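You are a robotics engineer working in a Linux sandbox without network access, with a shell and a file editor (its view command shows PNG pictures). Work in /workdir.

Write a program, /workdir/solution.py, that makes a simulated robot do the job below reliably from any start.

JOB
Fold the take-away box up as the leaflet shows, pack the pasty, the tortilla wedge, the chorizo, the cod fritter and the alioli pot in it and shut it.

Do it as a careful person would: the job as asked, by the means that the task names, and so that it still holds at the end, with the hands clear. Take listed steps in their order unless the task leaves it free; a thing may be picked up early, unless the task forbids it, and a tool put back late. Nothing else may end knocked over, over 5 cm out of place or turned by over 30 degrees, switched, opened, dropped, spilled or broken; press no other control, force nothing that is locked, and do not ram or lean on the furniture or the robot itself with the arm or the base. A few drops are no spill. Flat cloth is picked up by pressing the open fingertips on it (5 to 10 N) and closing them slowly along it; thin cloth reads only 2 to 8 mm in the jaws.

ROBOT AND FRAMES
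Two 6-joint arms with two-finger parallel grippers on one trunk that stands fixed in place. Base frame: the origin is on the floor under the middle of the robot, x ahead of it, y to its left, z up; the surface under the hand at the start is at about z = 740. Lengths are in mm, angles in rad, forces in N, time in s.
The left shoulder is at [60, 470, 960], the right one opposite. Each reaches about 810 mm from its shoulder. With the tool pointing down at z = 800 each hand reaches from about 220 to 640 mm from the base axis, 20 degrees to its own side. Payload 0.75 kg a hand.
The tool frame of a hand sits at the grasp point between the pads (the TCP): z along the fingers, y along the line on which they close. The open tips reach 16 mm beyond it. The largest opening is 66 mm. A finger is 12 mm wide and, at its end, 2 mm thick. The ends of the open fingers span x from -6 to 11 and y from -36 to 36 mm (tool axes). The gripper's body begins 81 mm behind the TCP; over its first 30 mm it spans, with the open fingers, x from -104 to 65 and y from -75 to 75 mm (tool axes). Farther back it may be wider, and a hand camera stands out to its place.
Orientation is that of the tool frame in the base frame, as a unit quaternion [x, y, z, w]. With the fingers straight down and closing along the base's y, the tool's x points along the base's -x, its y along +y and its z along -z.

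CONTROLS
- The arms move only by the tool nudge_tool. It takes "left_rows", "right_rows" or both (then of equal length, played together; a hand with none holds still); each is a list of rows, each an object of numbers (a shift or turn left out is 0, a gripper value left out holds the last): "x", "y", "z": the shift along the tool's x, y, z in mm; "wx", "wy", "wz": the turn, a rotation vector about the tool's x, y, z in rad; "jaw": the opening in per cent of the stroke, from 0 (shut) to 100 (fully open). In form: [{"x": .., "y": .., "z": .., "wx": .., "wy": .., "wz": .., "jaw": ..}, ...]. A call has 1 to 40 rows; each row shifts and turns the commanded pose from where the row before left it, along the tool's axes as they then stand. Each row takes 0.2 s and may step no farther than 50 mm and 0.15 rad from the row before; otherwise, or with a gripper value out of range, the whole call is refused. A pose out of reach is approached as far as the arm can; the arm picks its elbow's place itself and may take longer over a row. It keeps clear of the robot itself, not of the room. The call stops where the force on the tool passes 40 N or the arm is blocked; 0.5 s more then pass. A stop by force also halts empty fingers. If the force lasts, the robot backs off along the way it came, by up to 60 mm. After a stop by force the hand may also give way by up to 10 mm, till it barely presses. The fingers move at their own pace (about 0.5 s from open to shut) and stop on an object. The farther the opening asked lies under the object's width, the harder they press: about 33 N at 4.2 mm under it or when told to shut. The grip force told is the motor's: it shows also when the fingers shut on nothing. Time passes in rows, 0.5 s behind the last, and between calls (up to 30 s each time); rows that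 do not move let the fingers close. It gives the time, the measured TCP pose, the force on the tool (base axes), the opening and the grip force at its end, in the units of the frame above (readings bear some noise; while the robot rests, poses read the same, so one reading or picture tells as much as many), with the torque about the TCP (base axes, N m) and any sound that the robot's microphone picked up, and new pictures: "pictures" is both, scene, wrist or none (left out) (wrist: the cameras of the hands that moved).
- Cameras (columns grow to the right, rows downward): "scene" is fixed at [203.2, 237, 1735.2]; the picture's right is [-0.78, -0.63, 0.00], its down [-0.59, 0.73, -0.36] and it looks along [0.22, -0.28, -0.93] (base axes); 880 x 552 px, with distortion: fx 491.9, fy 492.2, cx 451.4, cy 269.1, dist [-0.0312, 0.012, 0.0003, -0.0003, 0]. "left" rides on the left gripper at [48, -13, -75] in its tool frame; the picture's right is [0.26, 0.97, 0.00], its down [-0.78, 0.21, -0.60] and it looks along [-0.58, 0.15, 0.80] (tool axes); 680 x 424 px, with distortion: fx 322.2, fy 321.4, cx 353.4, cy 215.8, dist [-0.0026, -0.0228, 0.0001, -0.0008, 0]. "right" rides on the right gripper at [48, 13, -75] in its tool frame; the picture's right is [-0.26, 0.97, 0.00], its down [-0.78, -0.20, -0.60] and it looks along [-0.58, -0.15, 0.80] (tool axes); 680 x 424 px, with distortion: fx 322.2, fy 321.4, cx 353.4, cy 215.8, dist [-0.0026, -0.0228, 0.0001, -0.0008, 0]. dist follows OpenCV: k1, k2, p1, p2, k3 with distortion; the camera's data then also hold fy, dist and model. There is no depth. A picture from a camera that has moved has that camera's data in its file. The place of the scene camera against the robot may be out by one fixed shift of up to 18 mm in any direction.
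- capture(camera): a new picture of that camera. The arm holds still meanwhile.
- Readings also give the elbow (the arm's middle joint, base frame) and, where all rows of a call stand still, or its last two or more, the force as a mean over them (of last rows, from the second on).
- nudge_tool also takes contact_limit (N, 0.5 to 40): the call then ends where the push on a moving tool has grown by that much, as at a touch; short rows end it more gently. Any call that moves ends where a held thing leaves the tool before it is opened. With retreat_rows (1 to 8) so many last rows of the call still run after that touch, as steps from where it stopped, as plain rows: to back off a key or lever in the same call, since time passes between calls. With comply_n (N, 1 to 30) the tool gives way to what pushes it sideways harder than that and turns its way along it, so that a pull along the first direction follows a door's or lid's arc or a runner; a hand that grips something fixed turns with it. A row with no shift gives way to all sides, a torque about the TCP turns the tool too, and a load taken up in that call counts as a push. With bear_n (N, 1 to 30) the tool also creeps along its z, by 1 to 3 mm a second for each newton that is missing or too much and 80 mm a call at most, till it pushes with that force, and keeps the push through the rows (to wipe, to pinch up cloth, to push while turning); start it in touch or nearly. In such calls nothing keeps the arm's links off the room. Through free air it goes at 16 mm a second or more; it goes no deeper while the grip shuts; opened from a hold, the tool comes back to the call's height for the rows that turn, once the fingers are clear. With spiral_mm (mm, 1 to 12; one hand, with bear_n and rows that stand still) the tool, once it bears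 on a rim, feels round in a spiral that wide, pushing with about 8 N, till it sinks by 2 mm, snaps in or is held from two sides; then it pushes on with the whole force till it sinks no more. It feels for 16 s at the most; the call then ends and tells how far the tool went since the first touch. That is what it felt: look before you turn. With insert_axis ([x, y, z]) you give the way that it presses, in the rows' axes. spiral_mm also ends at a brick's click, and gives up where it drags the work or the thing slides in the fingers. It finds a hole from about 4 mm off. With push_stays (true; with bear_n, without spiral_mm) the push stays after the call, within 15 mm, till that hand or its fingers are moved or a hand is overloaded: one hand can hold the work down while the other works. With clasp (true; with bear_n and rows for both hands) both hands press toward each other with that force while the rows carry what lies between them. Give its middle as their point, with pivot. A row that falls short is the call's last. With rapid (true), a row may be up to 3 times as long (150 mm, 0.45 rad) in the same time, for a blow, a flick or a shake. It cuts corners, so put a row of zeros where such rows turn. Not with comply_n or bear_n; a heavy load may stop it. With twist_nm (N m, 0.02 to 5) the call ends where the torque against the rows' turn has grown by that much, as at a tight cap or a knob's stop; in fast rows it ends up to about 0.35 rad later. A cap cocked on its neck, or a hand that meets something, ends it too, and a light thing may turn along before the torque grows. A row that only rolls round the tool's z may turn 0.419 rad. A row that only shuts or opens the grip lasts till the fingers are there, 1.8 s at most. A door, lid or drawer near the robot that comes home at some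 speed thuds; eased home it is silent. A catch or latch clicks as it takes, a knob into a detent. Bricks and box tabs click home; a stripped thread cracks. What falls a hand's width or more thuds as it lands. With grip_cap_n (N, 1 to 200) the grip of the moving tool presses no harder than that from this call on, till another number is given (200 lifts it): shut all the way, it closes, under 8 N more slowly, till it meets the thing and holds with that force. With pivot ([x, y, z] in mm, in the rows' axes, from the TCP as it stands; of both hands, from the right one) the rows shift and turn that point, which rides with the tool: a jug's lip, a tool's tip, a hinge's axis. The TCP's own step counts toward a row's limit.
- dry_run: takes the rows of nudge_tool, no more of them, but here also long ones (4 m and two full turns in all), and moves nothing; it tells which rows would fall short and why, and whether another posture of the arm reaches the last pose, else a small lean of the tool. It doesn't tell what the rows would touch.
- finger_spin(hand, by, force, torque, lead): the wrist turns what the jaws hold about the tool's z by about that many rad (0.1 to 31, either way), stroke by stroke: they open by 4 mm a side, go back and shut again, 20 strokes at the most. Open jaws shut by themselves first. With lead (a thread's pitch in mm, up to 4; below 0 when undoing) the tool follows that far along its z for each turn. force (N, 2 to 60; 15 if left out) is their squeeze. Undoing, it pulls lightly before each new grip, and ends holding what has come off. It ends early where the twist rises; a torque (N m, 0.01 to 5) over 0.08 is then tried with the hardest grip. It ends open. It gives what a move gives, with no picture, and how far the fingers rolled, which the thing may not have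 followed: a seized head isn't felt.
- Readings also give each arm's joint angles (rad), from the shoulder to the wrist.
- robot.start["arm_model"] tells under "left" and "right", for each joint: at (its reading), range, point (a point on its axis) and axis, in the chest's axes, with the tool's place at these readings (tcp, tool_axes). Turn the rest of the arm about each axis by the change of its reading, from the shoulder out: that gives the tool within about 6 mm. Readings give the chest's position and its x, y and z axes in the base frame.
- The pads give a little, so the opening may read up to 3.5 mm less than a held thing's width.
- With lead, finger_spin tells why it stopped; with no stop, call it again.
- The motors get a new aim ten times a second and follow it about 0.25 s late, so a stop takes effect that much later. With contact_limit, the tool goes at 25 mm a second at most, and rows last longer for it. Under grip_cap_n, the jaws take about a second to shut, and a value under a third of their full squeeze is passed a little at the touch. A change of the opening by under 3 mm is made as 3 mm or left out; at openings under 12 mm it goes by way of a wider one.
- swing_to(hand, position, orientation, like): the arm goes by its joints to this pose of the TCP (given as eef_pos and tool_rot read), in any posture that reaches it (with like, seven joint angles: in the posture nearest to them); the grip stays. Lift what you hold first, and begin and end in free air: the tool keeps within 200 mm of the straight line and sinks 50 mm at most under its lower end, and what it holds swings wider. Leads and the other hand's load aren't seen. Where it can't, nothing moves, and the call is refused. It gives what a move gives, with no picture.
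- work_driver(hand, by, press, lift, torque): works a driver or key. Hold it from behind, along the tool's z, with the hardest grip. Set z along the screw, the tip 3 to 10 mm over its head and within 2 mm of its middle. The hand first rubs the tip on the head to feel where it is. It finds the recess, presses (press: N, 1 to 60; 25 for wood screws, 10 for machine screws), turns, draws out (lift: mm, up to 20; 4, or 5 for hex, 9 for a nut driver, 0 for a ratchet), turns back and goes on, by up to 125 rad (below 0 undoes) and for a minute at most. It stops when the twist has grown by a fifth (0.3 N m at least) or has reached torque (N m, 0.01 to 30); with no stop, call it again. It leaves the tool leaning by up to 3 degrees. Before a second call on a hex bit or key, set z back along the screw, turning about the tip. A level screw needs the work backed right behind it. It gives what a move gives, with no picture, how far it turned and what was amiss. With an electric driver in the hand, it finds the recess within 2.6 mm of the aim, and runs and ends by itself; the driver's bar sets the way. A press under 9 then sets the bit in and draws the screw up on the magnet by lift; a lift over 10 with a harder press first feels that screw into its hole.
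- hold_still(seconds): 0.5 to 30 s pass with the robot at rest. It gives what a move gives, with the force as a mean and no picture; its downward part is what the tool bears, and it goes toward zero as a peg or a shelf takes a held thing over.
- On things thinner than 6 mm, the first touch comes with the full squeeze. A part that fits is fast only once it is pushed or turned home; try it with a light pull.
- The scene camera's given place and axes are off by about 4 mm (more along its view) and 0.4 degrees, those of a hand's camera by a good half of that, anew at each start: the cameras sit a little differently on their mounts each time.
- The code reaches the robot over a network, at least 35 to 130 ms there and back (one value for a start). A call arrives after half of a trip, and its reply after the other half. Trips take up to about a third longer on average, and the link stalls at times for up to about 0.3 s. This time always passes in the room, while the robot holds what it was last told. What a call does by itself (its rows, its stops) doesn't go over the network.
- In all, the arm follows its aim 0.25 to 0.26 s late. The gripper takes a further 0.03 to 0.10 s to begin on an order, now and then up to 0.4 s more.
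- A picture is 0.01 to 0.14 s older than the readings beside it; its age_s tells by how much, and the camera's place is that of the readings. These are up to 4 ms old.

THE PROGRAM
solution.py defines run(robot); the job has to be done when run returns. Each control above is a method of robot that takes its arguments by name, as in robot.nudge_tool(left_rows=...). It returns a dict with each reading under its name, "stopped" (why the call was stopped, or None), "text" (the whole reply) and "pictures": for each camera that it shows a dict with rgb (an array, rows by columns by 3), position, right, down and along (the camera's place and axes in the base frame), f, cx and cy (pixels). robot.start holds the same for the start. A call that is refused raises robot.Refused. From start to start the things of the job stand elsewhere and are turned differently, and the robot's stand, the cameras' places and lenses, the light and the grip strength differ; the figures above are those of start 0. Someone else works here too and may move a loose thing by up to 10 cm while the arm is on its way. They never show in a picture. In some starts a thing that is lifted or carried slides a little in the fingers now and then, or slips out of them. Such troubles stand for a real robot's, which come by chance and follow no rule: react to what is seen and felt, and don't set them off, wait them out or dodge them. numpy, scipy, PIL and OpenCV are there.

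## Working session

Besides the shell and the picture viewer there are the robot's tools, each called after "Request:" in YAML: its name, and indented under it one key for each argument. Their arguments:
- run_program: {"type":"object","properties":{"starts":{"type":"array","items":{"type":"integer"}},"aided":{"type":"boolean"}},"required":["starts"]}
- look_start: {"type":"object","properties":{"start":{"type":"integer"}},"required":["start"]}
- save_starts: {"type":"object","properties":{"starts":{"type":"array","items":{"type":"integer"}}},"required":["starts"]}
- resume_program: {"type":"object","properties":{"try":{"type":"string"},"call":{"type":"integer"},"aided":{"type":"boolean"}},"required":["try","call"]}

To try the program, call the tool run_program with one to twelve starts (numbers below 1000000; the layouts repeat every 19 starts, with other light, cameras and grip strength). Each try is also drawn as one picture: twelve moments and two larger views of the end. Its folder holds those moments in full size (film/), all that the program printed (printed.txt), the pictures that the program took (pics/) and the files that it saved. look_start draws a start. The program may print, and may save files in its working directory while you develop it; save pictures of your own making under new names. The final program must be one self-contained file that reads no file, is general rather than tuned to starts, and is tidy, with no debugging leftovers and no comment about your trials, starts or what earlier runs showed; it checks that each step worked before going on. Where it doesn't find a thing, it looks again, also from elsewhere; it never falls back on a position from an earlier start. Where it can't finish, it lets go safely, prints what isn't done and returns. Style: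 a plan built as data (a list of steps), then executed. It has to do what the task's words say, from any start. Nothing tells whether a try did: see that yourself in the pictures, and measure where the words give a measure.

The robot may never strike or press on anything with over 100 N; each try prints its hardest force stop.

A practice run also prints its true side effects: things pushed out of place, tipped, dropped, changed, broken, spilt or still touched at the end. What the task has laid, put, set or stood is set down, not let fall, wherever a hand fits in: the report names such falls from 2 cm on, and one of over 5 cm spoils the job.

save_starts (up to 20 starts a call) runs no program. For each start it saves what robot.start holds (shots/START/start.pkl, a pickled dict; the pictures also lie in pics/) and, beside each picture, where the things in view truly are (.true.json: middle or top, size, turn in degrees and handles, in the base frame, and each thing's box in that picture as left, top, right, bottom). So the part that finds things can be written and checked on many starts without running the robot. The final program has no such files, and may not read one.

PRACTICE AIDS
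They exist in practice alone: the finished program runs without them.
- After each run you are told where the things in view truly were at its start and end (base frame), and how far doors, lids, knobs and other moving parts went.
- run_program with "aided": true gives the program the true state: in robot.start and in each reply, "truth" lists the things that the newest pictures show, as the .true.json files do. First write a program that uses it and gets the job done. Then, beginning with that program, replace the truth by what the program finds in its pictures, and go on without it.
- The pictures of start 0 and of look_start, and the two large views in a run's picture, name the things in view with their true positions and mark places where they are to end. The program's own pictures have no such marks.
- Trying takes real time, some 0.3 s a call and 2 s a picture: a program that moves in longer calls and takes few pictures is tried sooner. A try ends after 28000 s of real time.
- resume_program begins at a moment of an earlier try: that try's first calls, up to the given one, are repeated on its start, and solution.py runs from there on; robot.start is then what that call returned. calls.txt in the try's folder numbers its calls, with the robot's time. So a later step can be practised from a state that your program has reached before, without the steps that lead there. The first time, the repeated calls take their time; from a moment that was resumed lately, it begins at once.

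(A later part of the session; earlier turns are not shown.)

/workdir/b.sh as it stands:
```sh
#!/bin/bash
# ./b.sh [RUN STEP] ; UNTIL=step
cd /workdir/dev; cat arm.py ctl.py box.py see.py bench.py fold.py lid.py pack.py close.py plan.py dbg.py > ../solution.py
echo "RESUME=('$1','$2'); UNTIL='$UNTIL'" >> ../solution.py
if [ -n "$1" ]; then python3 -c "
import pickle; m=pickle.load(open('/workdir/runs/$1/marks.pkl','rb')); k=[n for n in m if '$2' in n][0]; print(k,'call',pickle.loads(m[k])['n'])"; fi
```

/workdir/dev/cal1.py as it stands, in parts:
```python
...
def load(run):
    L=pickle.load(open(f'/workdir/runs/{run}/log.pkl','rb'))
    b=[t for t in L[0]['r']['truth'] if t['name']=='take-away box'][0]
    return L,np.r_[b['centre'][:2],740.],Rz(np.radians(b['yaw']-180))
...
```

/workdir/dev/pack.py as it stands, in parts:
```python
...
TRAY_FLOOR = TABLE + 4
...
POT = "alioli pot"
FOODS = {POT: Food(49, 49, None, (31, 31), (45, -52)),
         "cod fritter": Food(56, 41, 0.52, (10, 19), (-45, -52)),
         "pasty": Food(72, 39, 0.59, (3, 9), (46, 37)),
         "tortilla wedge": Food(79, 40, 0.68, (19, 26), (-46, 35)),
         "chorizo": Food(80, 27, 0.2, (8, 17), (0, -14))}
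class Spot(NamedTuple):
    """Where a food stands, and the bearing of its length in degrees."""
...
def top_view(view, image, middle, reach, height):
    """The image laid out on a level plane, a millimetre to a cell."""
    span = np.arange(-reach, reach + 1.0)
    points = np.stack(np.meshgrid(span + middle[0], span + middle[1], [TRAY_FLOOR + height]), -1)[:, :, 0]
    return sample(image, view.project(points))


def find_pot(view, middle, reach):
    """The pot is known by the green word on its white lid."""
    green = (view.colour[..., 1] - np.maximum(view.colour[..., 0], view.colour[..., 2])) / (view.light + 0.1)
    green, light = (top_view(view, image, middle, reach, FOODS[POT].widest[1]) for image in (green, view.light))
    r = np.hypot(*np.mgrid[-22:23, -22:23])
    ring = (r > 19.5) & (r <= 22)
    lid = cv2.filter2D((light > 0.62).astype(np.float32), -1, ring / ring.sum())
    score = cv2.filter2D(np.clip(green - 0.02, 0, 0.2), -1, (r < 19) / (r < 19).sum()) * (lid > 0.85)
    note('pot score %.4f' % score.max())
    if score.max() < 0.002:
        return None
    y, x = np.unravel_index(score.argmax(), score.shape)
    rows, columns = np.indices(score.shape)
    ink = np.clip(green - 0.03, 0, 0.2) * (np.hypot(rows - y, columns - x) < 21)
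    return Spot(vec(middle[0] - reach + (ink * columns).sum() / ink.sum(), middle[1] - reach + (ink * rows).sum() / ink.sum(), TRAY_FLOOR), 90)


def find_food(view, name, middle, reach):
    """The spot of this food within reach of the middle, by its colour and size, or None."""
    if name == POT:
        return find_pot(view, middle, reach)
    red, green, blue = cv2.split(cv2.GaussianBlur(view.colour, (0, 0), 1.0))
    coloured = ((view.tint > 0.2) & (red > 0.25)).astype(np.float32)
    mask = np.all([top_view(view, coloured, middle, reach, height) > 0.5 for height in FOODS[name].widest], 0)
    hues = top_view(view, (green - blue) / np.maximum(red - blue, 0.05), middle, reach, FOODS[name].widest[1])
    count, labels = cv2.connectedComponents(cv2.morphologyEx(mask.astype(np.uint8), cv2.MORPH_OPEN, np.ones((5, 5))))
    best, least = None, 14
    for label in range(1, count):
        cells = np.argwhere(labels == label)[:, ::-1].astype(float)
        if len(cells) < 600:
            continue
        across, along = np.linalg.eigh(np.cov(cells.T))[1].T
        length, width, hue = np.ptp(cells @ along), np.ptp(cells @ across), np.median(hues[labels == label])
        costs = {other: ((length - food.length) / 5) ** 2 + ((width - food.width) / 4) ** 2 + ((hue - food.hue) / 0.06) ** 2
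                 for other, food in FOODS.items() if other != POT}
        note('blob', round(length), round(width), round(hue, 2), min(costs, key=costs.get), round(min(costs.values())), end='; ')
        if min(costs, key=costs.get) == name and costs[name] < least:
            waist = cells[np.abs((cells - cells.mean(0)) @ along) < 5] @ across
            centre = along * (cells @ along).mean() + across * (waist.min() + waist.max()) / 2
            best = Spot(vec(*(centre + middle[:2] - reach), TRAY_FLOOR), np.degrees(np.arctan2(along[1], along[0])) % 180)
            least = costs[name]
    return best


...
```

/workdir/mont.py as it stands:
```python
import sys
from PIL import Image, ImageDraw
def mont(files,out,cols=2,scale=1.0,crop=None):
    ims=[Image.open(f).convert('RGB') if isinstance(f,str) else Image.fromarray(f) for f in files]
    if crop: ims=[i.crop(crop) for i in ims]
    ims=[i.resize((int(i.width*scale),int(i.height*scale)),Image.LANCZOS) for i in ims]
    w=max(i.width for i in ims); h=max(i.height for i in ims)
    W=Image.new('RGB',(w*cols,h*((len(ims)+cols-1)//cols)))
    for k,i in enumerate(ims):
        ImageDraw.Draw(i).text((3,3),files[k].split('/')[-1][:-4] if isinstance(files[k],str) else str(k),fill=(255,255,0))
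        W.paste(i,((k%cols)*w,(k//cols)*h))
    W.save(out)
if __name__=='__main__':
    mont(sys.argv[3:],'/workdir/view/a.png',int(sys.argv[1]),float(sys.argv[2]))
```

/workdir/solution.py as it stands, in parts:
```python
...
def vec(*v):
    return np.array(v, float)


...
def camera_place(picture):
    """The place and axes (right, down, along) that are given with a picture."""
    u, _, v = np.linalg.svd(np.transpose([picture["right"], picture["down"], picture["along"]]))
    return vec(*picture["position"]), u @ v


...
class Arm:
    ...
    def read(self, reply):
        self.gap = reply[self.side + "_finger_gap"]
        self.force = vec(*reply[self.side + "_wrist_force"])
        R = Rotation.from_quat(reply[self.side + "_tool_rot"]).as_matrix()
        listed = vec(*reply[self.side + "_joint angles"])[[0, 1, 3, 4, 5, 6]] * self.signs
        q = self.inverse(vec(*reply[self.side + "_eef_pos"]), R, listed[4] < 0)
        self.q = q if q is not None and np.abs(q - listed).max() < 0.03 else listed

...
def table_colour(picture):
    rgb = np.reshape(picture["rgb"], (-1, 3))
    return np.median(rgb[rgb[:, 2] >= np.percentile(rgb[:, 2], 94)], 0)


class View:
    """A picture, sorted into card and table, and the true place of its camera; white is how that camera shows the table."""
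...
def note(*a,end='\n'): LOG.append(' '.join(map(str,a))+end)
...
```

Request:
run_program:
  starts: [0,1,16]
  aided: true

```text
start 0: the program ran to its end; ended at 313 s after 114 calls; force stops 0; side effects: none; picture: runs/077_start0/film.png
truly, at the start (base frame, mm): take-away box middle [458.0, 229.0, 741.0], turned 180.0 degrees; pasty middle [328.0, -305.0, 754.0], turned -86.0 degrees; take-away box inside top [458.0, 227.0, 743.0], turned 180.0 degrees; tortilla wedge middle [390.0, -305.0, 757.0], turned -90.0 degrees; chorizo middle [452.0, -305.0, 756.0], turned -96.0 degrees; cod fritter middle [510.0, -305.0, 758.0], turned -82.0 degrees; alioli pot middle [572.0, -305.0, 759.0], turned -90.0 degrees; black order tray middle [450.0, -305.0, 746.0], turned -90.0 degrees; take-away box right back ear middle [338.0, 104.0, 741.0], turned to 0.0 degrees (shut 90.0, open 0.0); take-away box right lid wing middle [347.0, -20.0, 741.0], turned to 0.0 degrees (shut 90.0, open 0.0); take-away box lid flap middle [458.0, -133.0, 741.0], turned to 0.0 degrees (shut 90.0, open 0.0); take-away box back wall middle [458.0, 103.0, 741.0], turned to -0.0 degrees (shut 90.0, open 0.0); take-away box lid middle [458.0, -17.0, 741.0], turned to 0.0 degrees (shut 90.0, open 0.0); take-away box right side middle [338.0, 229.0, 741.0], turned to 0.0 degrees (shut 90.0, open 0.0); take-away box left lid wing middle [569.0, -21.0, 741.0], turned to 0.0 degrees (shut 90.0, open 0.0); take-away box left back ear middle [578.0, 104.0, 741.0], turned to 0.0 degrees (shut 90.0, open 0.0)
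truly, at the end (base frame, mm): take-away box middle [458.0, 229.0, 741.0], turned 180.0 degrees; take-away box inside top [458.0, 227.0, 743.0], turned 180.0 degrees; tortilla wedge middle [390.0, -305.0, 757.0], turned -90.0 degrees; chorizo middle [452.0, -305.0, 756.0], turned -96.0 degrees; cod fritter middle [510.0, -305.0, 758.0], turned -82.0 degrees; alioli pot middle [572.0, -305.0, 759.0], turned -90.0 degrees; take-away box lid middle [458.0, -17.0, 741.0], turned to 0.0 degrees (shut 90.0, open 0.0); take-away box right lid wing middle [347.0, -20.0, 741.0], turned to 0.0 degrees (shut 90.0, open 0.0); take-away box back wall middle [458.0, 103.0, 741.0], turned to -0.0 degrees (shut 90.0, open 0.0); take-away box lid flap middle [458.0, -133.0, 741.0], turned to 0.0 degrees (shut 90.0, open 0.0); take-away box left lid wing middle [569.0, -21.0, 741.0], turned to 0.0 degrees (shut 90.0, open 0.0); take-away box right back ear middle [338.0, 104.0, 741.0], turned to 0.0 degrees (shut 90.0, open 0.0); take-away box left back ear middle [578.0, 104.0, 741.0], turned to 0.0 degrees (shut 90.0, open 0.0); take-away box left side middle [579.0, 229.0, 741.0], turned to 0.0 degrees (shut 90.0, open 0.0); take-away box right side middle [338.0, 229.0, 741.0], turned to 0.0 degrees (shut 90.0, open 0.0); take-away box front wall middle [459.0, 355.0, 741.0], turned to -0.0 degrees (shut 90.0, open 0.0)
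truly, parts that move: take-away box right back ear turns from 90 (shut) to 0 (open) degrees: 0 at the start, 0 to 0 on the way, 0 at the end; take-away box right lid wing turns from 90 (shut) to 0 (open) degrees: 0 at the start, 0 to 0 on the way, 0 at the end; take-away box lid flap turns from 90 (shut) to 0 (open) degrees: 0 at the start, 0 to 0 on the way, 0 at the end; take-away box back wall turns from 90 (shut) to 0 (open) degrees: -0 at the start, -0 to -0 on the way, -0 at the end; take-away box lid turns from 90 (shut) to 0 (open) degrees: 0 at the start, 0 to 0 on the way, 0 at the end; take-away box right side turns from 90 (shut) to 0 (open) degrees: 0 at the start, 0 to 0 on the way, 0 at the end; take-away box left lid wing turns from 90 (shut) to 0 (open) degrees: 0 at the start, 0 to 0 on the way, 0 at the end; take-away box left back ear turns from 90 (shut) to 0 (open) degrees: 0 at the start, 0 to 0 on the way, 0 at the end
find the food | the alioli pot is not to be seen; the alioli pot is not to be seen; the alioli pot is not to be seen;
GAVE UP
real 371 s

start 1: the program ran to its end; ended at 613 s after 203 calls; force stops 0; side effects: tapas box flap is still touched; picture: runs/077_start1/film.png
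truly, at the start (base frame, mm): take-away box middle [506.0, 265.0, 741.0], turned 179.0 degrees; pasty middle [378.0, -255.0, 754.0], turned -86.0 degrees; take-away box inside top [506.0, 263.0, 743.0], turned 179.0 degrees; tortilla wedge middle [440.0, -255.0, 757.0], turned -90.0 degrees; chorizo middle [502.0, -255.0, 756.0], turned -96.0 degrees; cod fritter middle [560.0, -255.0, 758.0], turned -82.0 degrees; alioli pot middle [622.0, -255.0, 759.0], turned -90.0 degrees; black order tray middle [500.0, -255.0, 746.0], turned -90.0 degrees; take-away box lid flap middle [500.0, -97.0, 741.0], turned to 0.0 degrees (shut 90.0, open 0.0); take-away box right back ear middle [383.0, 142.0, 741.0], turned to 0.0 degrees (shut 90.0, open 0.0); take-away box right lid wing middle [391.0, 17.0, 741.0], turned to 0.0 degrees (shut 90.0, open 0.0); take-away box right side middle [385.0, 267.0, 741.0], turned to 0.0 degrees (shut 90.0, open 0.0); take-away box lid middle [502.0, 19.0, 741.0], turned to 0.0 degrees (shut 90.0, open 0.0); take-away box back wall middle [504.0, 139.0, 741.0], turned to -0.0 degrees (shut 90.0, open 0.0); take-away box left lid wing middle [613.0, 14.0, 741.0], turned to 0.0 degrees (shut 90.0, open 0.0)
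truly, at the end (base frame, mm): take-away box middle [387.0, 337.0, 741.0], turned 180.0 degrees; pasty middle [378.0, -255.0, 754.0], turned -86.0 degrees; take-away box inside top [387.0, 335.0, 743.0], turned 180.0 degrees; tortilla wedge middle [440.0, -255.0, 757.0], turned -90.0 degrees; chorizo middle [502.0, -255.0, 756.0], turned -96.0 degrees; cod fritter middle [560.0, -255.0, 758.0], turned -82.0 degrees; alioli pot middle [622.0, -255.0, 759.0], turned -90.0 degrees; take-away box lid flap middle [386.0, -2.0, 837.0], turned to 8.4 degrees (shut 90.0, open 0.0); take-away box lid middle [387.0, 101.0, 784.0], turned to 25.6 degrees (shut 90.0, open 0.0); take-away box left lid wing middle [498.0, 97.0, 785.0], turned to 0.0 degrees (shut 90.0, open 0.0); take-away box right lid wing middle [276.0, 98.0, 785.0], turned to 0.0 degrees (shut 90.0, open 0.0); take-away box left front ear middle [461.0, 439.0, 771.0], turned to 82.7 degrees (shut 90.0, open 0.0); take-away box back wall middle [387.0, 211.0, 742.0], turned to 0.2 degrees (shut 90.0, open 0.0); take-away box left side middle [489.0, 337.0, 765.0], turned to 77.3 degrees (shut 90.0, open 0.0); take-away box left back ear middle [463.0, 236.0, 771.0], turned to 84.2 degrees (shut 90.0, open 0.0); take-away box right front ear middle [306.0, 438.0, 776.0], turned to 85.1 degrees (shut 90.0, open 0.0)
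truly, parts that move: take-away box lid flap turns from 90 (shut) to 0 (open) degrees: 0 at the start, 0 to 8.8 on the way, 8.4 at the end; take-away box right back ear turns from 90 (shut) to 0 (open) degrees: 0 at the start, -6.8 to 172 on the way, 97.3 at the end; take-away box right lid wing turns from 90 (shut) to 0 (open) degrees: 0 at the start, 0 to 0 on the way, 0 at the end; take-away box right side turns from 90 (shut) to 0 (open) degrees: 0 at the start, 0 to 139.1 on the way, 62.8 at the end; take-away box lid turns from 90 (shut) to 0 (open) degrees: 0 at the start, 0 to 56.9 on the way, 25.6 at the end; take-away box back wall turns from 90 (shut) to 0 (open) degrees: -0 at the start, -0.1 to 2.3 on the way, 0.2 at the end; take-away box left lid wing turns from 90 (shut) to 0 (open) degrees: 0 at the start, 0 to 0 on the way, 0 at the end; take-away box wall top turns from 90 (shut) to 0 (open) degrees: -0 at the start, -0 to -0 on the way, -0 at the end
lay the blank ready | the blank has not come along;
fold in the near front ear | the left hand can't reach [280. 470. 786.]; the left hand can't reach [280. 470. 786.];
fold in the near back ear | the near back ear stands at 1 degrees; the left hand has no hold on the near back ear; the box can't be made out;
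GAVE UP
real 969 s

start 16: the program ran to its end; ended at 295 s after 110 calls; force stops 0; side effects: none; picture: runs/077_start16/film.png
truly, at the start (base frame, mm): take-away box middle [419.0, 214.0, 741.0], turned 169.0 degrees; pasty middle [278.0, -305.0, 754.0], turned -86.0 degrees; take-away box inside top [419.0, 212.0, 743.0], turned 169.0 degrees; tortilla wedge middle [340.0, -305.0, 757.0], turned -90.0 degrees; chorizo middle [402.0, -305.0, 756.0], turned -96.0 degrees; cod fritter middle [460.0, -305.0, 758.0], turned -82.0 degrees; alioli pot middle [522.0, -305.0, 759.0], turned -90.0 degrees; black order tray middle [400.0, -305.0, 746.0], turned -90.0 degrees; take-away box back wall middle [396.0, 90.0, 741.0], turned to -0.0 degrees (shut 90.0, open 0.0); take-away box lid middle [374.0, -29.0, 741.0], turned to 0.0 degrees (shut 90.0, open 0.0); take-away box right back ear middle [278.0, 113.0, 741.0], turned to 0.0 degrees (shut 90.0, open 0.0); take-away box right lid wing middle [265.0, -11.0, 741.0], turned to 0.0 degrees (shut 90.0, open 0.0); take-away box left back ear middle [515.0, 68.0, 741.0], turned to 0.0 degrees (shut 90.0, open 0.0); take-away box left lid wing middle [483.0, -52.0, 741.0], turned to 0.0 degrees (shut 90.0, open 0.0); take-away box lid flap middle [353.0, -143.0, 741.0], turned to 0.0 degrees (shut 90.0, open 0.0); take-away box right side middle [301.0, 236.0, 741.0], turned to 0.0 degrees (shut 90.0, open 0.0)
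truly, at the end (base frame, mm): take-away box middle [387.0, 333.0, 741.0], turned 173.0 degrees; pasty middle [278.0, -305.0, 754.0], turned -86.0 degrees; take-away box inside top [387.0, 332.0, 743.0], turned 173.0 degrees; tortilla wedge middle [340.0, -305.0, 757.0], turned -90.0 degrees; chorizo middle [402.0, -305.0, 756.0], turned -96.0 degrees; cod fritter middle [460.0, -305.0, 758.0], turned -82.0 degrees; alioli pot middle [522.0, -305.0, 759.0], turned -90.0 degrees; take-away box back wall middle [373.0, 209.0, 742.0], turned to 0.0 degrees (shut 90.0, open 0.0); take-away box left back ear middle [492.0, 195.0, 742.0], turned to 0.0 degrees (shut 90.0, open 0.0); take-away box left side middle [507.0, 319.0, 742.0], turned to 0.0 degrees (shut 90.0, open 0.0); take-away box right back ear middle [253.0, 223.0, 742.0], turned to 0.0 degrees (shut 90.0, open 0.0); take-away box right side middle [268.0, 348.0, 742.0], turned to 0.0 degrees (shut 90.0, open 0.0); take-away box lid middle [358.0, 89.0, 742.0], turned to -0.0 degrees (shut 90.0, open 0.0); take-away box front wall middle [402.0, 458.0, 742.0], turned to 0.0 degrees (shut 90.0, open 0.0); take-away box left lid wing middle [468.0, 73.0, 742.0], turned to 0.0 degrees (shut 90.0, open 0.0); take-away box right lid wing middle [248.0, 99.0, 742.0], turned to 0.0 degrees (shut 90.0, open 0.0)
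truly, parts that move: take-away box back wall turns from 90 (shut) to 0 (open) degrees: -0 at the start, -0 to -0 on the way, 0 at the end; take-away box lid turns from 90 (shut) to 0 (open) degrees: 0 at the start, 0 to 0 on the way, -0 at the end; take-away box right back ear turns from 90 (shut) to 0 (open) degrees: 0 at the start, 0 to 0 on the way, 0 at the end; take-away box right lid wing turns from 90 (shut) to 0 (open) degrees: 0 at the start, 0 to 0 on the way, 0 at the end; take-away box left back ear turns from 90 (shut) to 0 (open) degrees: 0 at the start, 0 to 0 on the way, 0 at the end; take-away box left lid wing turns from 90 (shut) to 0 (open) degrees: 0 at the start, 0 to 0 on the way, 0 at the end; take-away box lid flap turns from 90 (shut) to 0 (open) degrees: 0 at the start, 0 to 0 on the way, 0 at the end; take-away box right side turns from 90 (shut) to 0 (open) degrees: 0 at the start, 0 to 0 on the way, 0 at the end
lay the blank ready | the blank has not come along; the blank has not come along; the blank has not come along;
GAVE UP
real 371 s
```

```bash
cd /workdir; grep -v "^  look.*xxx" runs/077_start16/log.txt | cut -c1-330 | head -40; echo; grep -n "pot score\|== " runs/077_start0/log.txt | cut -c1-60 | head -12; head -12 runs/077_start0/log.txt | cut -c1-200
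```

```text
== find the blank #0 t=0 real=0
== gauge the left arm #2 t=2 real=4
121/0 88/0 44/0 177/0 86/0 72/2 78/0 69/2 83/0 48/4 129/0 68/0 
   misfit 0.58 [-2.  4. -8. 32. 38.  6.] [ 1.8  1.5 -0.   1.1  1.1  0.9]
== gauge the right arm #31 t=114 real=139
  look #33 405/0 [418.3 218.6] -10.1 d [-0.7  4.6] 0.9 
90/1 70/0 106/0 109/0 46/0 118/0 67/0 84/0 97/0 68/0 
   misfit 0.51 [ 10.   2.   1. -17.  10. -29.] [ 5.8  3.6  1.3  3.7  0.5 -1.5]
== find the food #54 t=186 real=232
pot score 0.0001
blob 79 38 0.68 tortilla wedge 0; blob 80 27 0.18 chorizo 0; blob 66 40 0.57 pasty 2; blob 55 40 0.54 cod fritter 0;   food cod fritter [ 462.4 -298.6] 97 d [2.4 6.4] -1 z 758
blob 82 40 0.68 tortilla wedge 0; blob 82 28 0.18 chorizo 0; blob 70 43 0.57 pasty 1; blob 57 41 0.54 cod fritter 0;   food pasty [ 278.8 -300.6] 95 d [0.8 4.4] 1 z 754
blob 77 37 0.68 tortilla wedge 1; blob 78 26 0.18 chorizo 0; blob 65 40 0.57 pasty 2; blob 53 39 0.54 cod fritter 1;   food tortilla wedge [ 342.4 -307.5] 91 d [ 2.4 -2.5] 1 z 757
blob 79 38 0.68 tortilla wedge 0; blob 81 27 0.18 chorizo 0; blob 67 41 0.57 pasty 1; blob 55 39 0.54 cod fritter 0;   food chorizo [ 404.5 -299.3] 84 d [2.5 5.7] 0 z 756
pot score 0.0027
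  food alioli pot [ 524.7 -296.1] 90 d [2.7 8.9] 0 z 759
== lay the blank ready #59 t=205 real=254
  look #61 400/0 [418.4 218.5] -10.1 d [-0.6  4.5] 0.9 
  look #68 423/2 [392.8 319. ] -7.7 d [-2.2  4. ] 0.3 
TROUBLE the blank has not come along
  look #80 409/0 [393.  318.9] -7.7 d [-2.   3.9] 0.3 
  look #82 411/0 [392.9 318.6] -7.8 d [-2.1  3.6] 0.2 
  look #89 422/0 [385.7 335.6] -6.4 d [-2.3  3.6] 0.6 
TROUBLE the blank has not come along
  look #101 417/0 [386.  335.6] -6.4 d [-2.   3.6] 0.6 
  look #103 415/0 [386.  335.7] -6.4 d [-2.   3.7] 0.6 
  look #110 416/0 [385.4 337.7] -6.3 d [-1.6  4.7] 0.7 
TROUBLE the blank has not come along

1:== find the blank #0 t=0 real=0
2:== gauge the left arm #2 t=2 real=4
5:== gauge the right arm #34 t=123 real=146
9:== find the food #59 t=209 real=253
10:pot score 0.0013
15:pot score 0.0006
16:pot score 0.0002
17:pot score 0.0002
18:pot score 0.0001
21:pot score 0.0014
26:pot score 0.0015
27:pot score 0.0002
== find the blank #0 t=0 real=0
== gauge the left arm #2 t=2 real=4
113/0 61/0 54/0 149/0 84/0 90/0 66/0 82/0 77/0 162/0 76/2 79/0 
   misfit 0.84 [  3.  -5.  -3. -15.   5. -29.] [ 1.  -1.6 -1.8  0.7  0.6 -1.6]
== gauge the right arm #34 t=123 real=146
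  look #36 414/0 [460.2 226. ] -0.2 d [ 2.2 -3. ] -0.2 
85/1 58/1 79/0 112/0 92/0 120/0 82/2 71/0 75/0 92/0 
   misfit 0.84 [-9. -2.  7. 22. -1. 44.] [ 3.  -4.1  2.1  1.9  2.5  3. ]
== find the food #59 t=209 real=253
pot score 0.0013
blob 79 33 0.68 tortilla wedge 3; blob 73 27 0.17 chorizo 2; blob 67 40 0.57 pasty 1; blob 55 40 0.53 cod fritter 0;   food cod fritter [ 510.4 -308.1] 96 d [ 0.4 -3.1] -2 z 758
blob 83 35 0.68 tortilla wedge 2; blob 77 28 0.17 chorizo 1; blob 69 43 0.57 pasty 1; blob 58 41 0.53 cod fritter 0;   food pasty [ 327.6 -307.7] 95 d [-0.4 -2.7] 1 z 754
```

```bash
cd /workdir; sed -n '/lay the blank/,$p' runs/077_start1/log.txt | cut -c1-190
```

```text
== lay the blank ready #58 t=209 real=248
  look #60 448/0 [499.3 267.4] -0.7 d [-6.7  2.4] 0.3 
  look #67 390/0 [408.6 334.6] 5.5 d [-6.4  1.6] 0.5 
TROUBLE the blank has not come along
  look #79 388/0 [408.5 334.6] 5.4 d [-6.5  1.6] 0.4 
  look #81 387/0 [407.8 334.5] 5.5 d [-7.2  1.5] 0.5 
  look #88 396/1 [394.8 344. ] 5.9 d [-6.2  2. ] -0.1 
== take hold of the flap #88 t=263 real=323
  raised #96 box [401, 345, 741] y-354 t0 flap=3 lid=28 | gap 66.0 F [ 7 -2 -1] gf 0 err [1 0 1]
  back #97 box [402, 345, 741] y-354 t0 lid=7 | gap 66.0 F [1 0 4] gf 0 err [ 0 -2  0]
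  top #98 box [402, 345, 741] y-354 t0 flap=2 lid=57 | gap 66.0 F [-10 -12  -2] gf 0 err [ 3 -2  2]
  held #100 box [402, 345, 741] y-354 t0 flap=8 lid=26 | gap 2.0 F [-3 -3  3] gf 33 err [ 0 -3 -2]
  look #103 320/1 [394.2 346.4] 6.4 d [-7.8  1.4] 0.4 back=-1(-0) lid=26(25) flap=8(9)
== fold up the near side #103 t=317 real=417
  look #106 326/0 [423.2 321.5] 0.0 d [-7.8  1.5] 0.0 back=-0(0) lid=27(27) flap=7(8)
  rolled #107 box [447, 318, 804] y-360 t26 flap=7 lid=28 | gap 2.0 F [-11  -6   1] gf 33 err [1 0 2]
  around #110 box [447, 318, 804] y-360 t26 flap=7 lid=28 | gap 66.0 F [ 0 -1  3] gf 0 err [-2  0  1]
  shut #111 box [450, 317, 799] y0 t26 flap=6 ns=21 lid=26 back=2 | gap 3.4 F [-1  0  3] gf 33 err [-1 -1  0]
  laid #112 box [434, 318, 741] y0 t0 flap=7 ns=62 lid=27 | gap 2.0 F [-9  6 22] gf 33 err [0 0 5]
  over #113 box [431, 319, 741] y0 t0 flap=7 ns=138 nbe=-3 lid=27 nfe=-2 | gap 2.0 F [-3  3 15] gf 33 err [3 1 5]
  free #116 box [431, 319, 742] y0 t0 flap=7 ns=79 lid=27 | gap 29.9 F [ 0  1 -6] gf 0 err [-1 -1 -1]
  look #118 412/0 [424.5 320.6] -0.1 d [-6.5  1.6] -0.1 back=-0(0) lid=28(28) flap=7(6) ns=79(79)
== fold up the far side #118 t=357 real=492
  look #121 358/8 [381.8 335.3] -0.1 d [-7.2  2.3] -0.1 back=-1(0) lid=28(27) flap=7(7) ns=78(79)
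  rolled #122 box [377, 335, 784] y0 t26 flap=7 lid=27 ns=78 | gap 1.7 F [ 5  5 -4] gf 33 err [-1  1  2]
  around #124 box [378, 334, 784] y-1 t26 flap=7 lid=27 | gap 66.0 F [14  1 -3] gf 0 err [ 0 -1  0]
  shut #125 box [375, 334, 782] y0 t26 flap=7 fs=27 lid=27 | gap 2.4 F [13  0  0] gf 33 err [-1 -2  1]
  laid #126 box [386, 335, 742] y-360 t0 flap=7 fs=64 lid=27 | gap 2.0 F [3 1 4] gf 33 err [-1 -1  1]
  over #127 box [389, 334, 741] y0 t0 flap=7 fs=138 ffe=-3 lid=27 | gap 2.0 F [2 2 9] gf 33 err [ 0 -1  2]
  free #130 box [390, 334, 742] y0 t0 flap=7 fs=79 lid=27 | gap 29.9 F [ 0  0 -5] gf 0 err [-1  0  0]
  look #132 360/9 [382.4 335.8] 0.0 d [-7.6  1.8] 0.0 back=1(-0) lid=27(27) flap=7(7) ns=77(78) fs=79(79)
== fold in the far back ear #132 t=392 real=552
  over #135 box [396, 337, 744] y-2 t2 flap=8 fbe=147 fs=80 lid=26 | gap 2.0 F [-9  4  2] gf 33 err [0 0 0]
  free #137 box [394, 335, 741] y-1 t0 flap=8 fbe=84 fs=79 lid=26 ns=78 | gap 25.8 F [ 0 -1 -5] gf 0 err [-1 -1  1]
  look #139 407/6 [386.3 337. ] -0.7 d [-7.7  2. ] 0.3 back=1(-0) lid=26(26) flap=7(8) ns=78(78) fs=78(79) fbe=88(84)
== fold in the far front ear #139 t=417 real=598
  over #142 box [395, 334, 741] y-1 t0 flap=8 ffe=144 fs=76 lid=26 | gap 2.7 F [-10   4   3] gf 33 err [-2  2 -1]
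  free #144 box [393, 334, 742] y0 t0 flap=8 ffe=83 fs=77 lid=26 | gap 25.8 F [ 0  0 -6] gf 0 err [-1  0  0]
  look #146 380/5 [385.6 336.9] -0.3 d [-7.4  1.9] 0.7 back=-0(-0) lid=27(26) flap=8(8) ns=78(78) fs=77(77) ffe=86 fbe=87(84)
== fold in the near front ear #146 t=444 real=649
TROUBLE the left hand can't reach [280. 470. 786.]
  look #156 378/5 [385.4 336.7] -0.4 d [-7.6  1.7] 0.6 back=0(-0) lid=26(26) flap=8(8) ns=78(78) nfe=-0 fs=77(77) ffe=85 fbe=88(84)
TROUBLE the left hand can't reach [280. 470. 786.]
  look #166 375/6 [385.3 336.7] -0.5 d [-7.7  1.7] 0.5 back=1(-0) lid=26(26) flap=9(8) ns=78(78) nfe=-0 fs=77(77) ffe=84 fbe=88(84)
  over #169 box [391, 336, 741] y-1 t0 flap=8 nfe=148 ns=76 lid=26 ffe=83 | gap 2.0 F [ 7  0 -2] gf 33 err [ 2  3 -1]
  free #171 box [391, 336, 742] y0 t0 flap=8 nfe=85 ns=78 lid=26 | gap 25.8 F [ 1  0 -6] gf 0 err [ 1 -1 -2]
  look #173 362/8 [383.5 337.8] -0.3 d [-7.5  1.8] -0.3 back=0(-0) lid=26(26) flap=9(8) ns=77(78) nfe=90 fs=77(77) ffe=84 fbe=88(84)
== fold in the near back ear #173 t=527 real=807
  over #176 box [387, 337, 742] y-360 t0 flap=8 nbe=148 ns=76 lid=26 fbe=84 nfe=85 | gap 2.0 F [ 5 -5 -4] gf 33 err [ 0 -3  0]
  free #178 box [389, 336, 742] y0 t0 flap=8 nbe=85 ns=76 lid=26 fbe=84 nfe=85 | gap 25.8 F [ 0  0 -5] gf 0 err [ 1  0 -2]
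  look #180 361/8 [382.1 338. ] -0.2 d [-6.9  2. ] -0.2 back=1(0) lid=25(26) flap=10(8) ns=75(76) nfe=90 nbe=1(85) fs=77(77) ffe=84 fbe=88(84)
TROUBLE the near back ear stands at 1 degrees
  look #187 361/8 [382.1 338.1] -0.2 d [-6.9  2.1] -0.2 back=0(0) lid=26(26) flap=10(8) ns=75(76) nfe=90 nbe=1(85) fs=77(77) ffe=84 fbe=88(84)
  over #190 box [389, 336, 741] y0 t0 flap=8 nbe=166 ns=67 lid=26 nfe=85 fbe=84 | gap 0.0 F [ 5 -6 -3] gf 26 err [ 0 -2  0]
TROUBLE the left hand has no hold on the near back ear
  look #198 260/41 [379.9 339.2] 0.1 d [-7.1  1.2] 0.1 back=0(0) lid=26(26) flap=11(8) ns=75(63) nfe=90 nbe=1(97) fs=77(77) ffe=84 fbe=87(84)
  look #198 260/41 [379.9 339.2] 0.1 d [-7.1  1.2] 0.1 back=0(0) lid=26(26) flap=11(8) ns=75(63) nfe=90 nbe=1(97) fs=77(77) ffe=84 fbe=87(84)
  look #201 311/42 [380.2 339.2] 0.1 d [-6.8  2.2] 0.1 back=-0(0) lid=26(26) flap=10(8) ns=75(63) nfe=90(85) nbe=1(97) fs=77 ffe=84 fbe=86(84)
  look #201 311/42 [380.2 339.2] 0.1 d [-6.8  2.2] 0.1 back=-0(0) lid=26(26) flap=10(8) ns=75(63) nfe=90(85) nbe=1(97) fs=77 ffe=84 fbe=86(84)
  look #203 299/47 [379.9 338.8] 0.1 d [-7.1  1.8] 0.1 back=-0(0) lid=26(26) flap=10(8) ns=75 nfe=90(85) nbe=1 fs=77(77) ffe=84(83) fbe=88(84)
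  look #203 299/47 [379.9 338.8] 0.1 d [-7.1  1.8] 0.1 back=-0(0) lid=26(26) flap=10(8) ns=75 nfe=90(85) nbe=1 fs=77(77) ffe=84(83) fbe=88(84)
TROUBLE the box can't be made out
```

```bash
cd /workdir; for s in 0 1 16; do ls runs/077_start$s/pics/*right.png | sed -n '11,12p'; done > /tmp/l; cat /tmp/l; python3 mont.py 2 1 $(cat /tmp/l | grep -v start1/ | head -4)
```

```text
runs/077_start0/pics/080_right.png
runs/077_start0/pics/083_right.png
runs/077_start1/pics/076_right.png
runs/077_start1/pics/078_right.png
runs/077_start16/pics/074_right.png
runs/077_start16/pics/076_right.png
```

View /workdir/view/a.png

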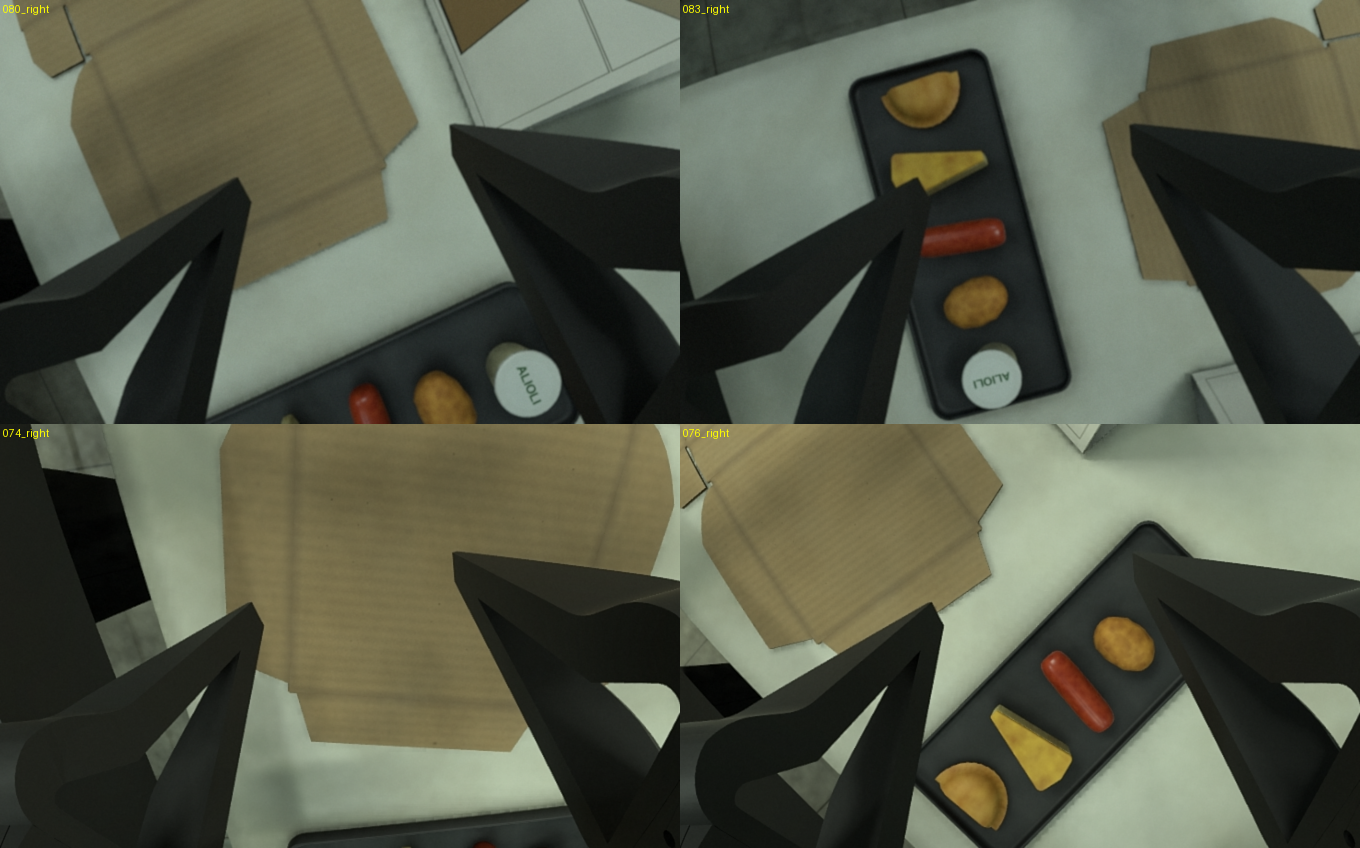

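```bash
cd /workdir/dev; python3 - <<'EOF'
s=open('pack.py').read()
a=s.index('def find_pot'); b=s.index('def find_food')
s=s[:a]+'''def find_pot(view, middle, reach):
    """The pot is known by the green word on its white lid."""
    green = (view.colour[..., 1] - view.colour[..., 0]) / (view.light + 0.1)
    green, kind = (top_view(view, image, middle, reach, FOODS[POT].widest[1]) for image in (green, view.kind))
    r = np.hypot(*np.mgrid[-22:23, -22:23])
    disc, ring = r < 19, (r > 19.5) & (r <= 22)
    white = cv2.filter2D((kind < -0.5).astype(np.float32), -1, ring / ring.sum()) > 0.9
    score = cv2.filter2D(green, -1, disc / disc.sum() - ring / ring.sum()) * white
    note('pot score %.4f' % score.max())
    if score.max() < 0.008:
        return None
    y, x = np.unravel_index(score.argmax(), score.shape)
    cells = np.argwhere(np.hypot(*(np.indices(score.shape).T - (y, x)).T) < 21)
    ink = green[tuple(cells.T)]
    ink = np.maximum(ink - (np.median(ink) + ink.max()) / 2, 0)
    return Spot(vec(*(np.average(cells, 0, ink)[::-1] + middle[:2] - reach), TRAY_FLOOR), 90)


'''+s[b:]
open('pack.py','w').write(s)
EOF
../b.sh; cat > v4.py <<'EOF'
import pickle,json,glob,numpy as np
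from PIL import Image
ns={}; exec(open('/workdir/solution.py').read(),ns); globals().update(ns)
S=[]; ns['note']=lambda s,*a,**k:S.append(s[-6:])
for s in range(19):
    st=pickle.load(open(f'../shots/{s}/start.pkl','rb')); d=json.load(open(glob.glob(f'../shots/{s}/pics/*scene.true.json')[0])); d=d.get('things',d) if isinstance(d,dict) else d; T={x['name']:x for x in d}
    p=st['pictures']['right']; v=View(p,camera_place(p),table_colour(p)); c=np.array(T['black order tray']['centre']); r=find_pot(v,c,210)
    print(s,S[-1],r and np.round(r.point-c-(122,0,0))[:2],end=' | ')
for s in(0,1,16):
    st=pickle.load(open(f'../shots/{s}/start.pkl','rb')); print('\n',s,end=' ')
    for f in sorted(glob.glob(f'../runs/077_start{s}/pics/*right.png'))[:22]:
        p=json.load(open(f[:-3]+'json')); p['rgb']=np.array(Image.open(f)); v=View(p,camera_place(p),table_colour(st['pictures']['right'])); c=vec(*{0:(450,-305),1:(500,-255),16:(400,-305)}[s],0); r=find_pot(v,c,300)
        print(S[-1],r and np.round(r.point-c-(122,0,0))[:2],end=' | ')
EOF
python3 v4.py
```

```text
0 0.0130 [-35. 155.] | 1 0.0221 [-15.  -5.] | 2 0.0136 [-104.  100.] | 3 0.0203 [14.  3.] | 4 0.0157 [-18.  15.] | 5 0.0150 [ 9. -4.] | 6 0.0182 [13. -5.] | 7 0.0193 [ 4. 23.] | 8 0.0205 [ 7. -7.] | 9 0.0167 [-1. -7.] | 10 0.0168 [ -4. -15.] | 11 0.0155 [-8. -1.] | 12 0.0241 [-1. 13.] | 13 0.0151 [17.  3.] | 14 0.0208 [-15.  -6.] | 15 0.0199 [1. 3.] | 16 0.0116 [ -8. 169.] | 17 0.0149 [  9. -11.] | 18 0.0147 [-4. -3.] | 
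 0 0.0130 [-35. 155.] | 0.0140 [144. 239.] | 0.0158 [-222.  202.] | 0.0178 [-252.  201.] | 0.0000 None | 0.0138 [-117.  152.] | 0.0145 [-257.  237.] | 0.0115 [ 18. 207.] | 0.0148 [ 36. 249.] | 0.0148 [-219.  177.] | 0.0207 [12.  1.] | 0.0178 [7. 8.] | 0.0134 [4. 4.] | 0.0126 [-180.  140.] | 0.0156 [ 46. 251.] | 0.0134 [-18. 206.] | 0.0164 [ 4. 11.] | 0.0162 [-1.  6.] | 0.0123 [-189.  137.] | 0.0196 [17.  6.] | 0.0150 [ 48. 247.] | 0.0175 [ 4. 11.] | 
 1 0.0221 [-15.  -5.] | 0.0137 [173. 222.] | 0.0144 [-230.  187.] | 0.0133 [ 77. 121.] | 0.0135 [ 26. 264.] | 0.0172 [-250.  175.] | 0.0151 [ 68. 220.] | 0.0148 [-17. 291.] | 0.0021 None | 0.0140 [-279.  228.] | 0.0123 [-271.  284.] | 0.0190 [-1.  1.] | 
 16 0.0116 [ -8. 169.] | 0.0135 [101. 207.] | 0.0127 [ -8. 225.] | 0.0150 [  4. 217.] | 0.0138 [-110.  111.] | 0.0172 [-281.  169.] | 0.0000 None | 0.0000 None | 0.0143 [ 31. 270.] | 0.0139 [-84. 184.] | 0.0139 [-137.  141.] | 0.0152 [ 52. 126.] | 0.0148 [ 39. 211.] | 
```

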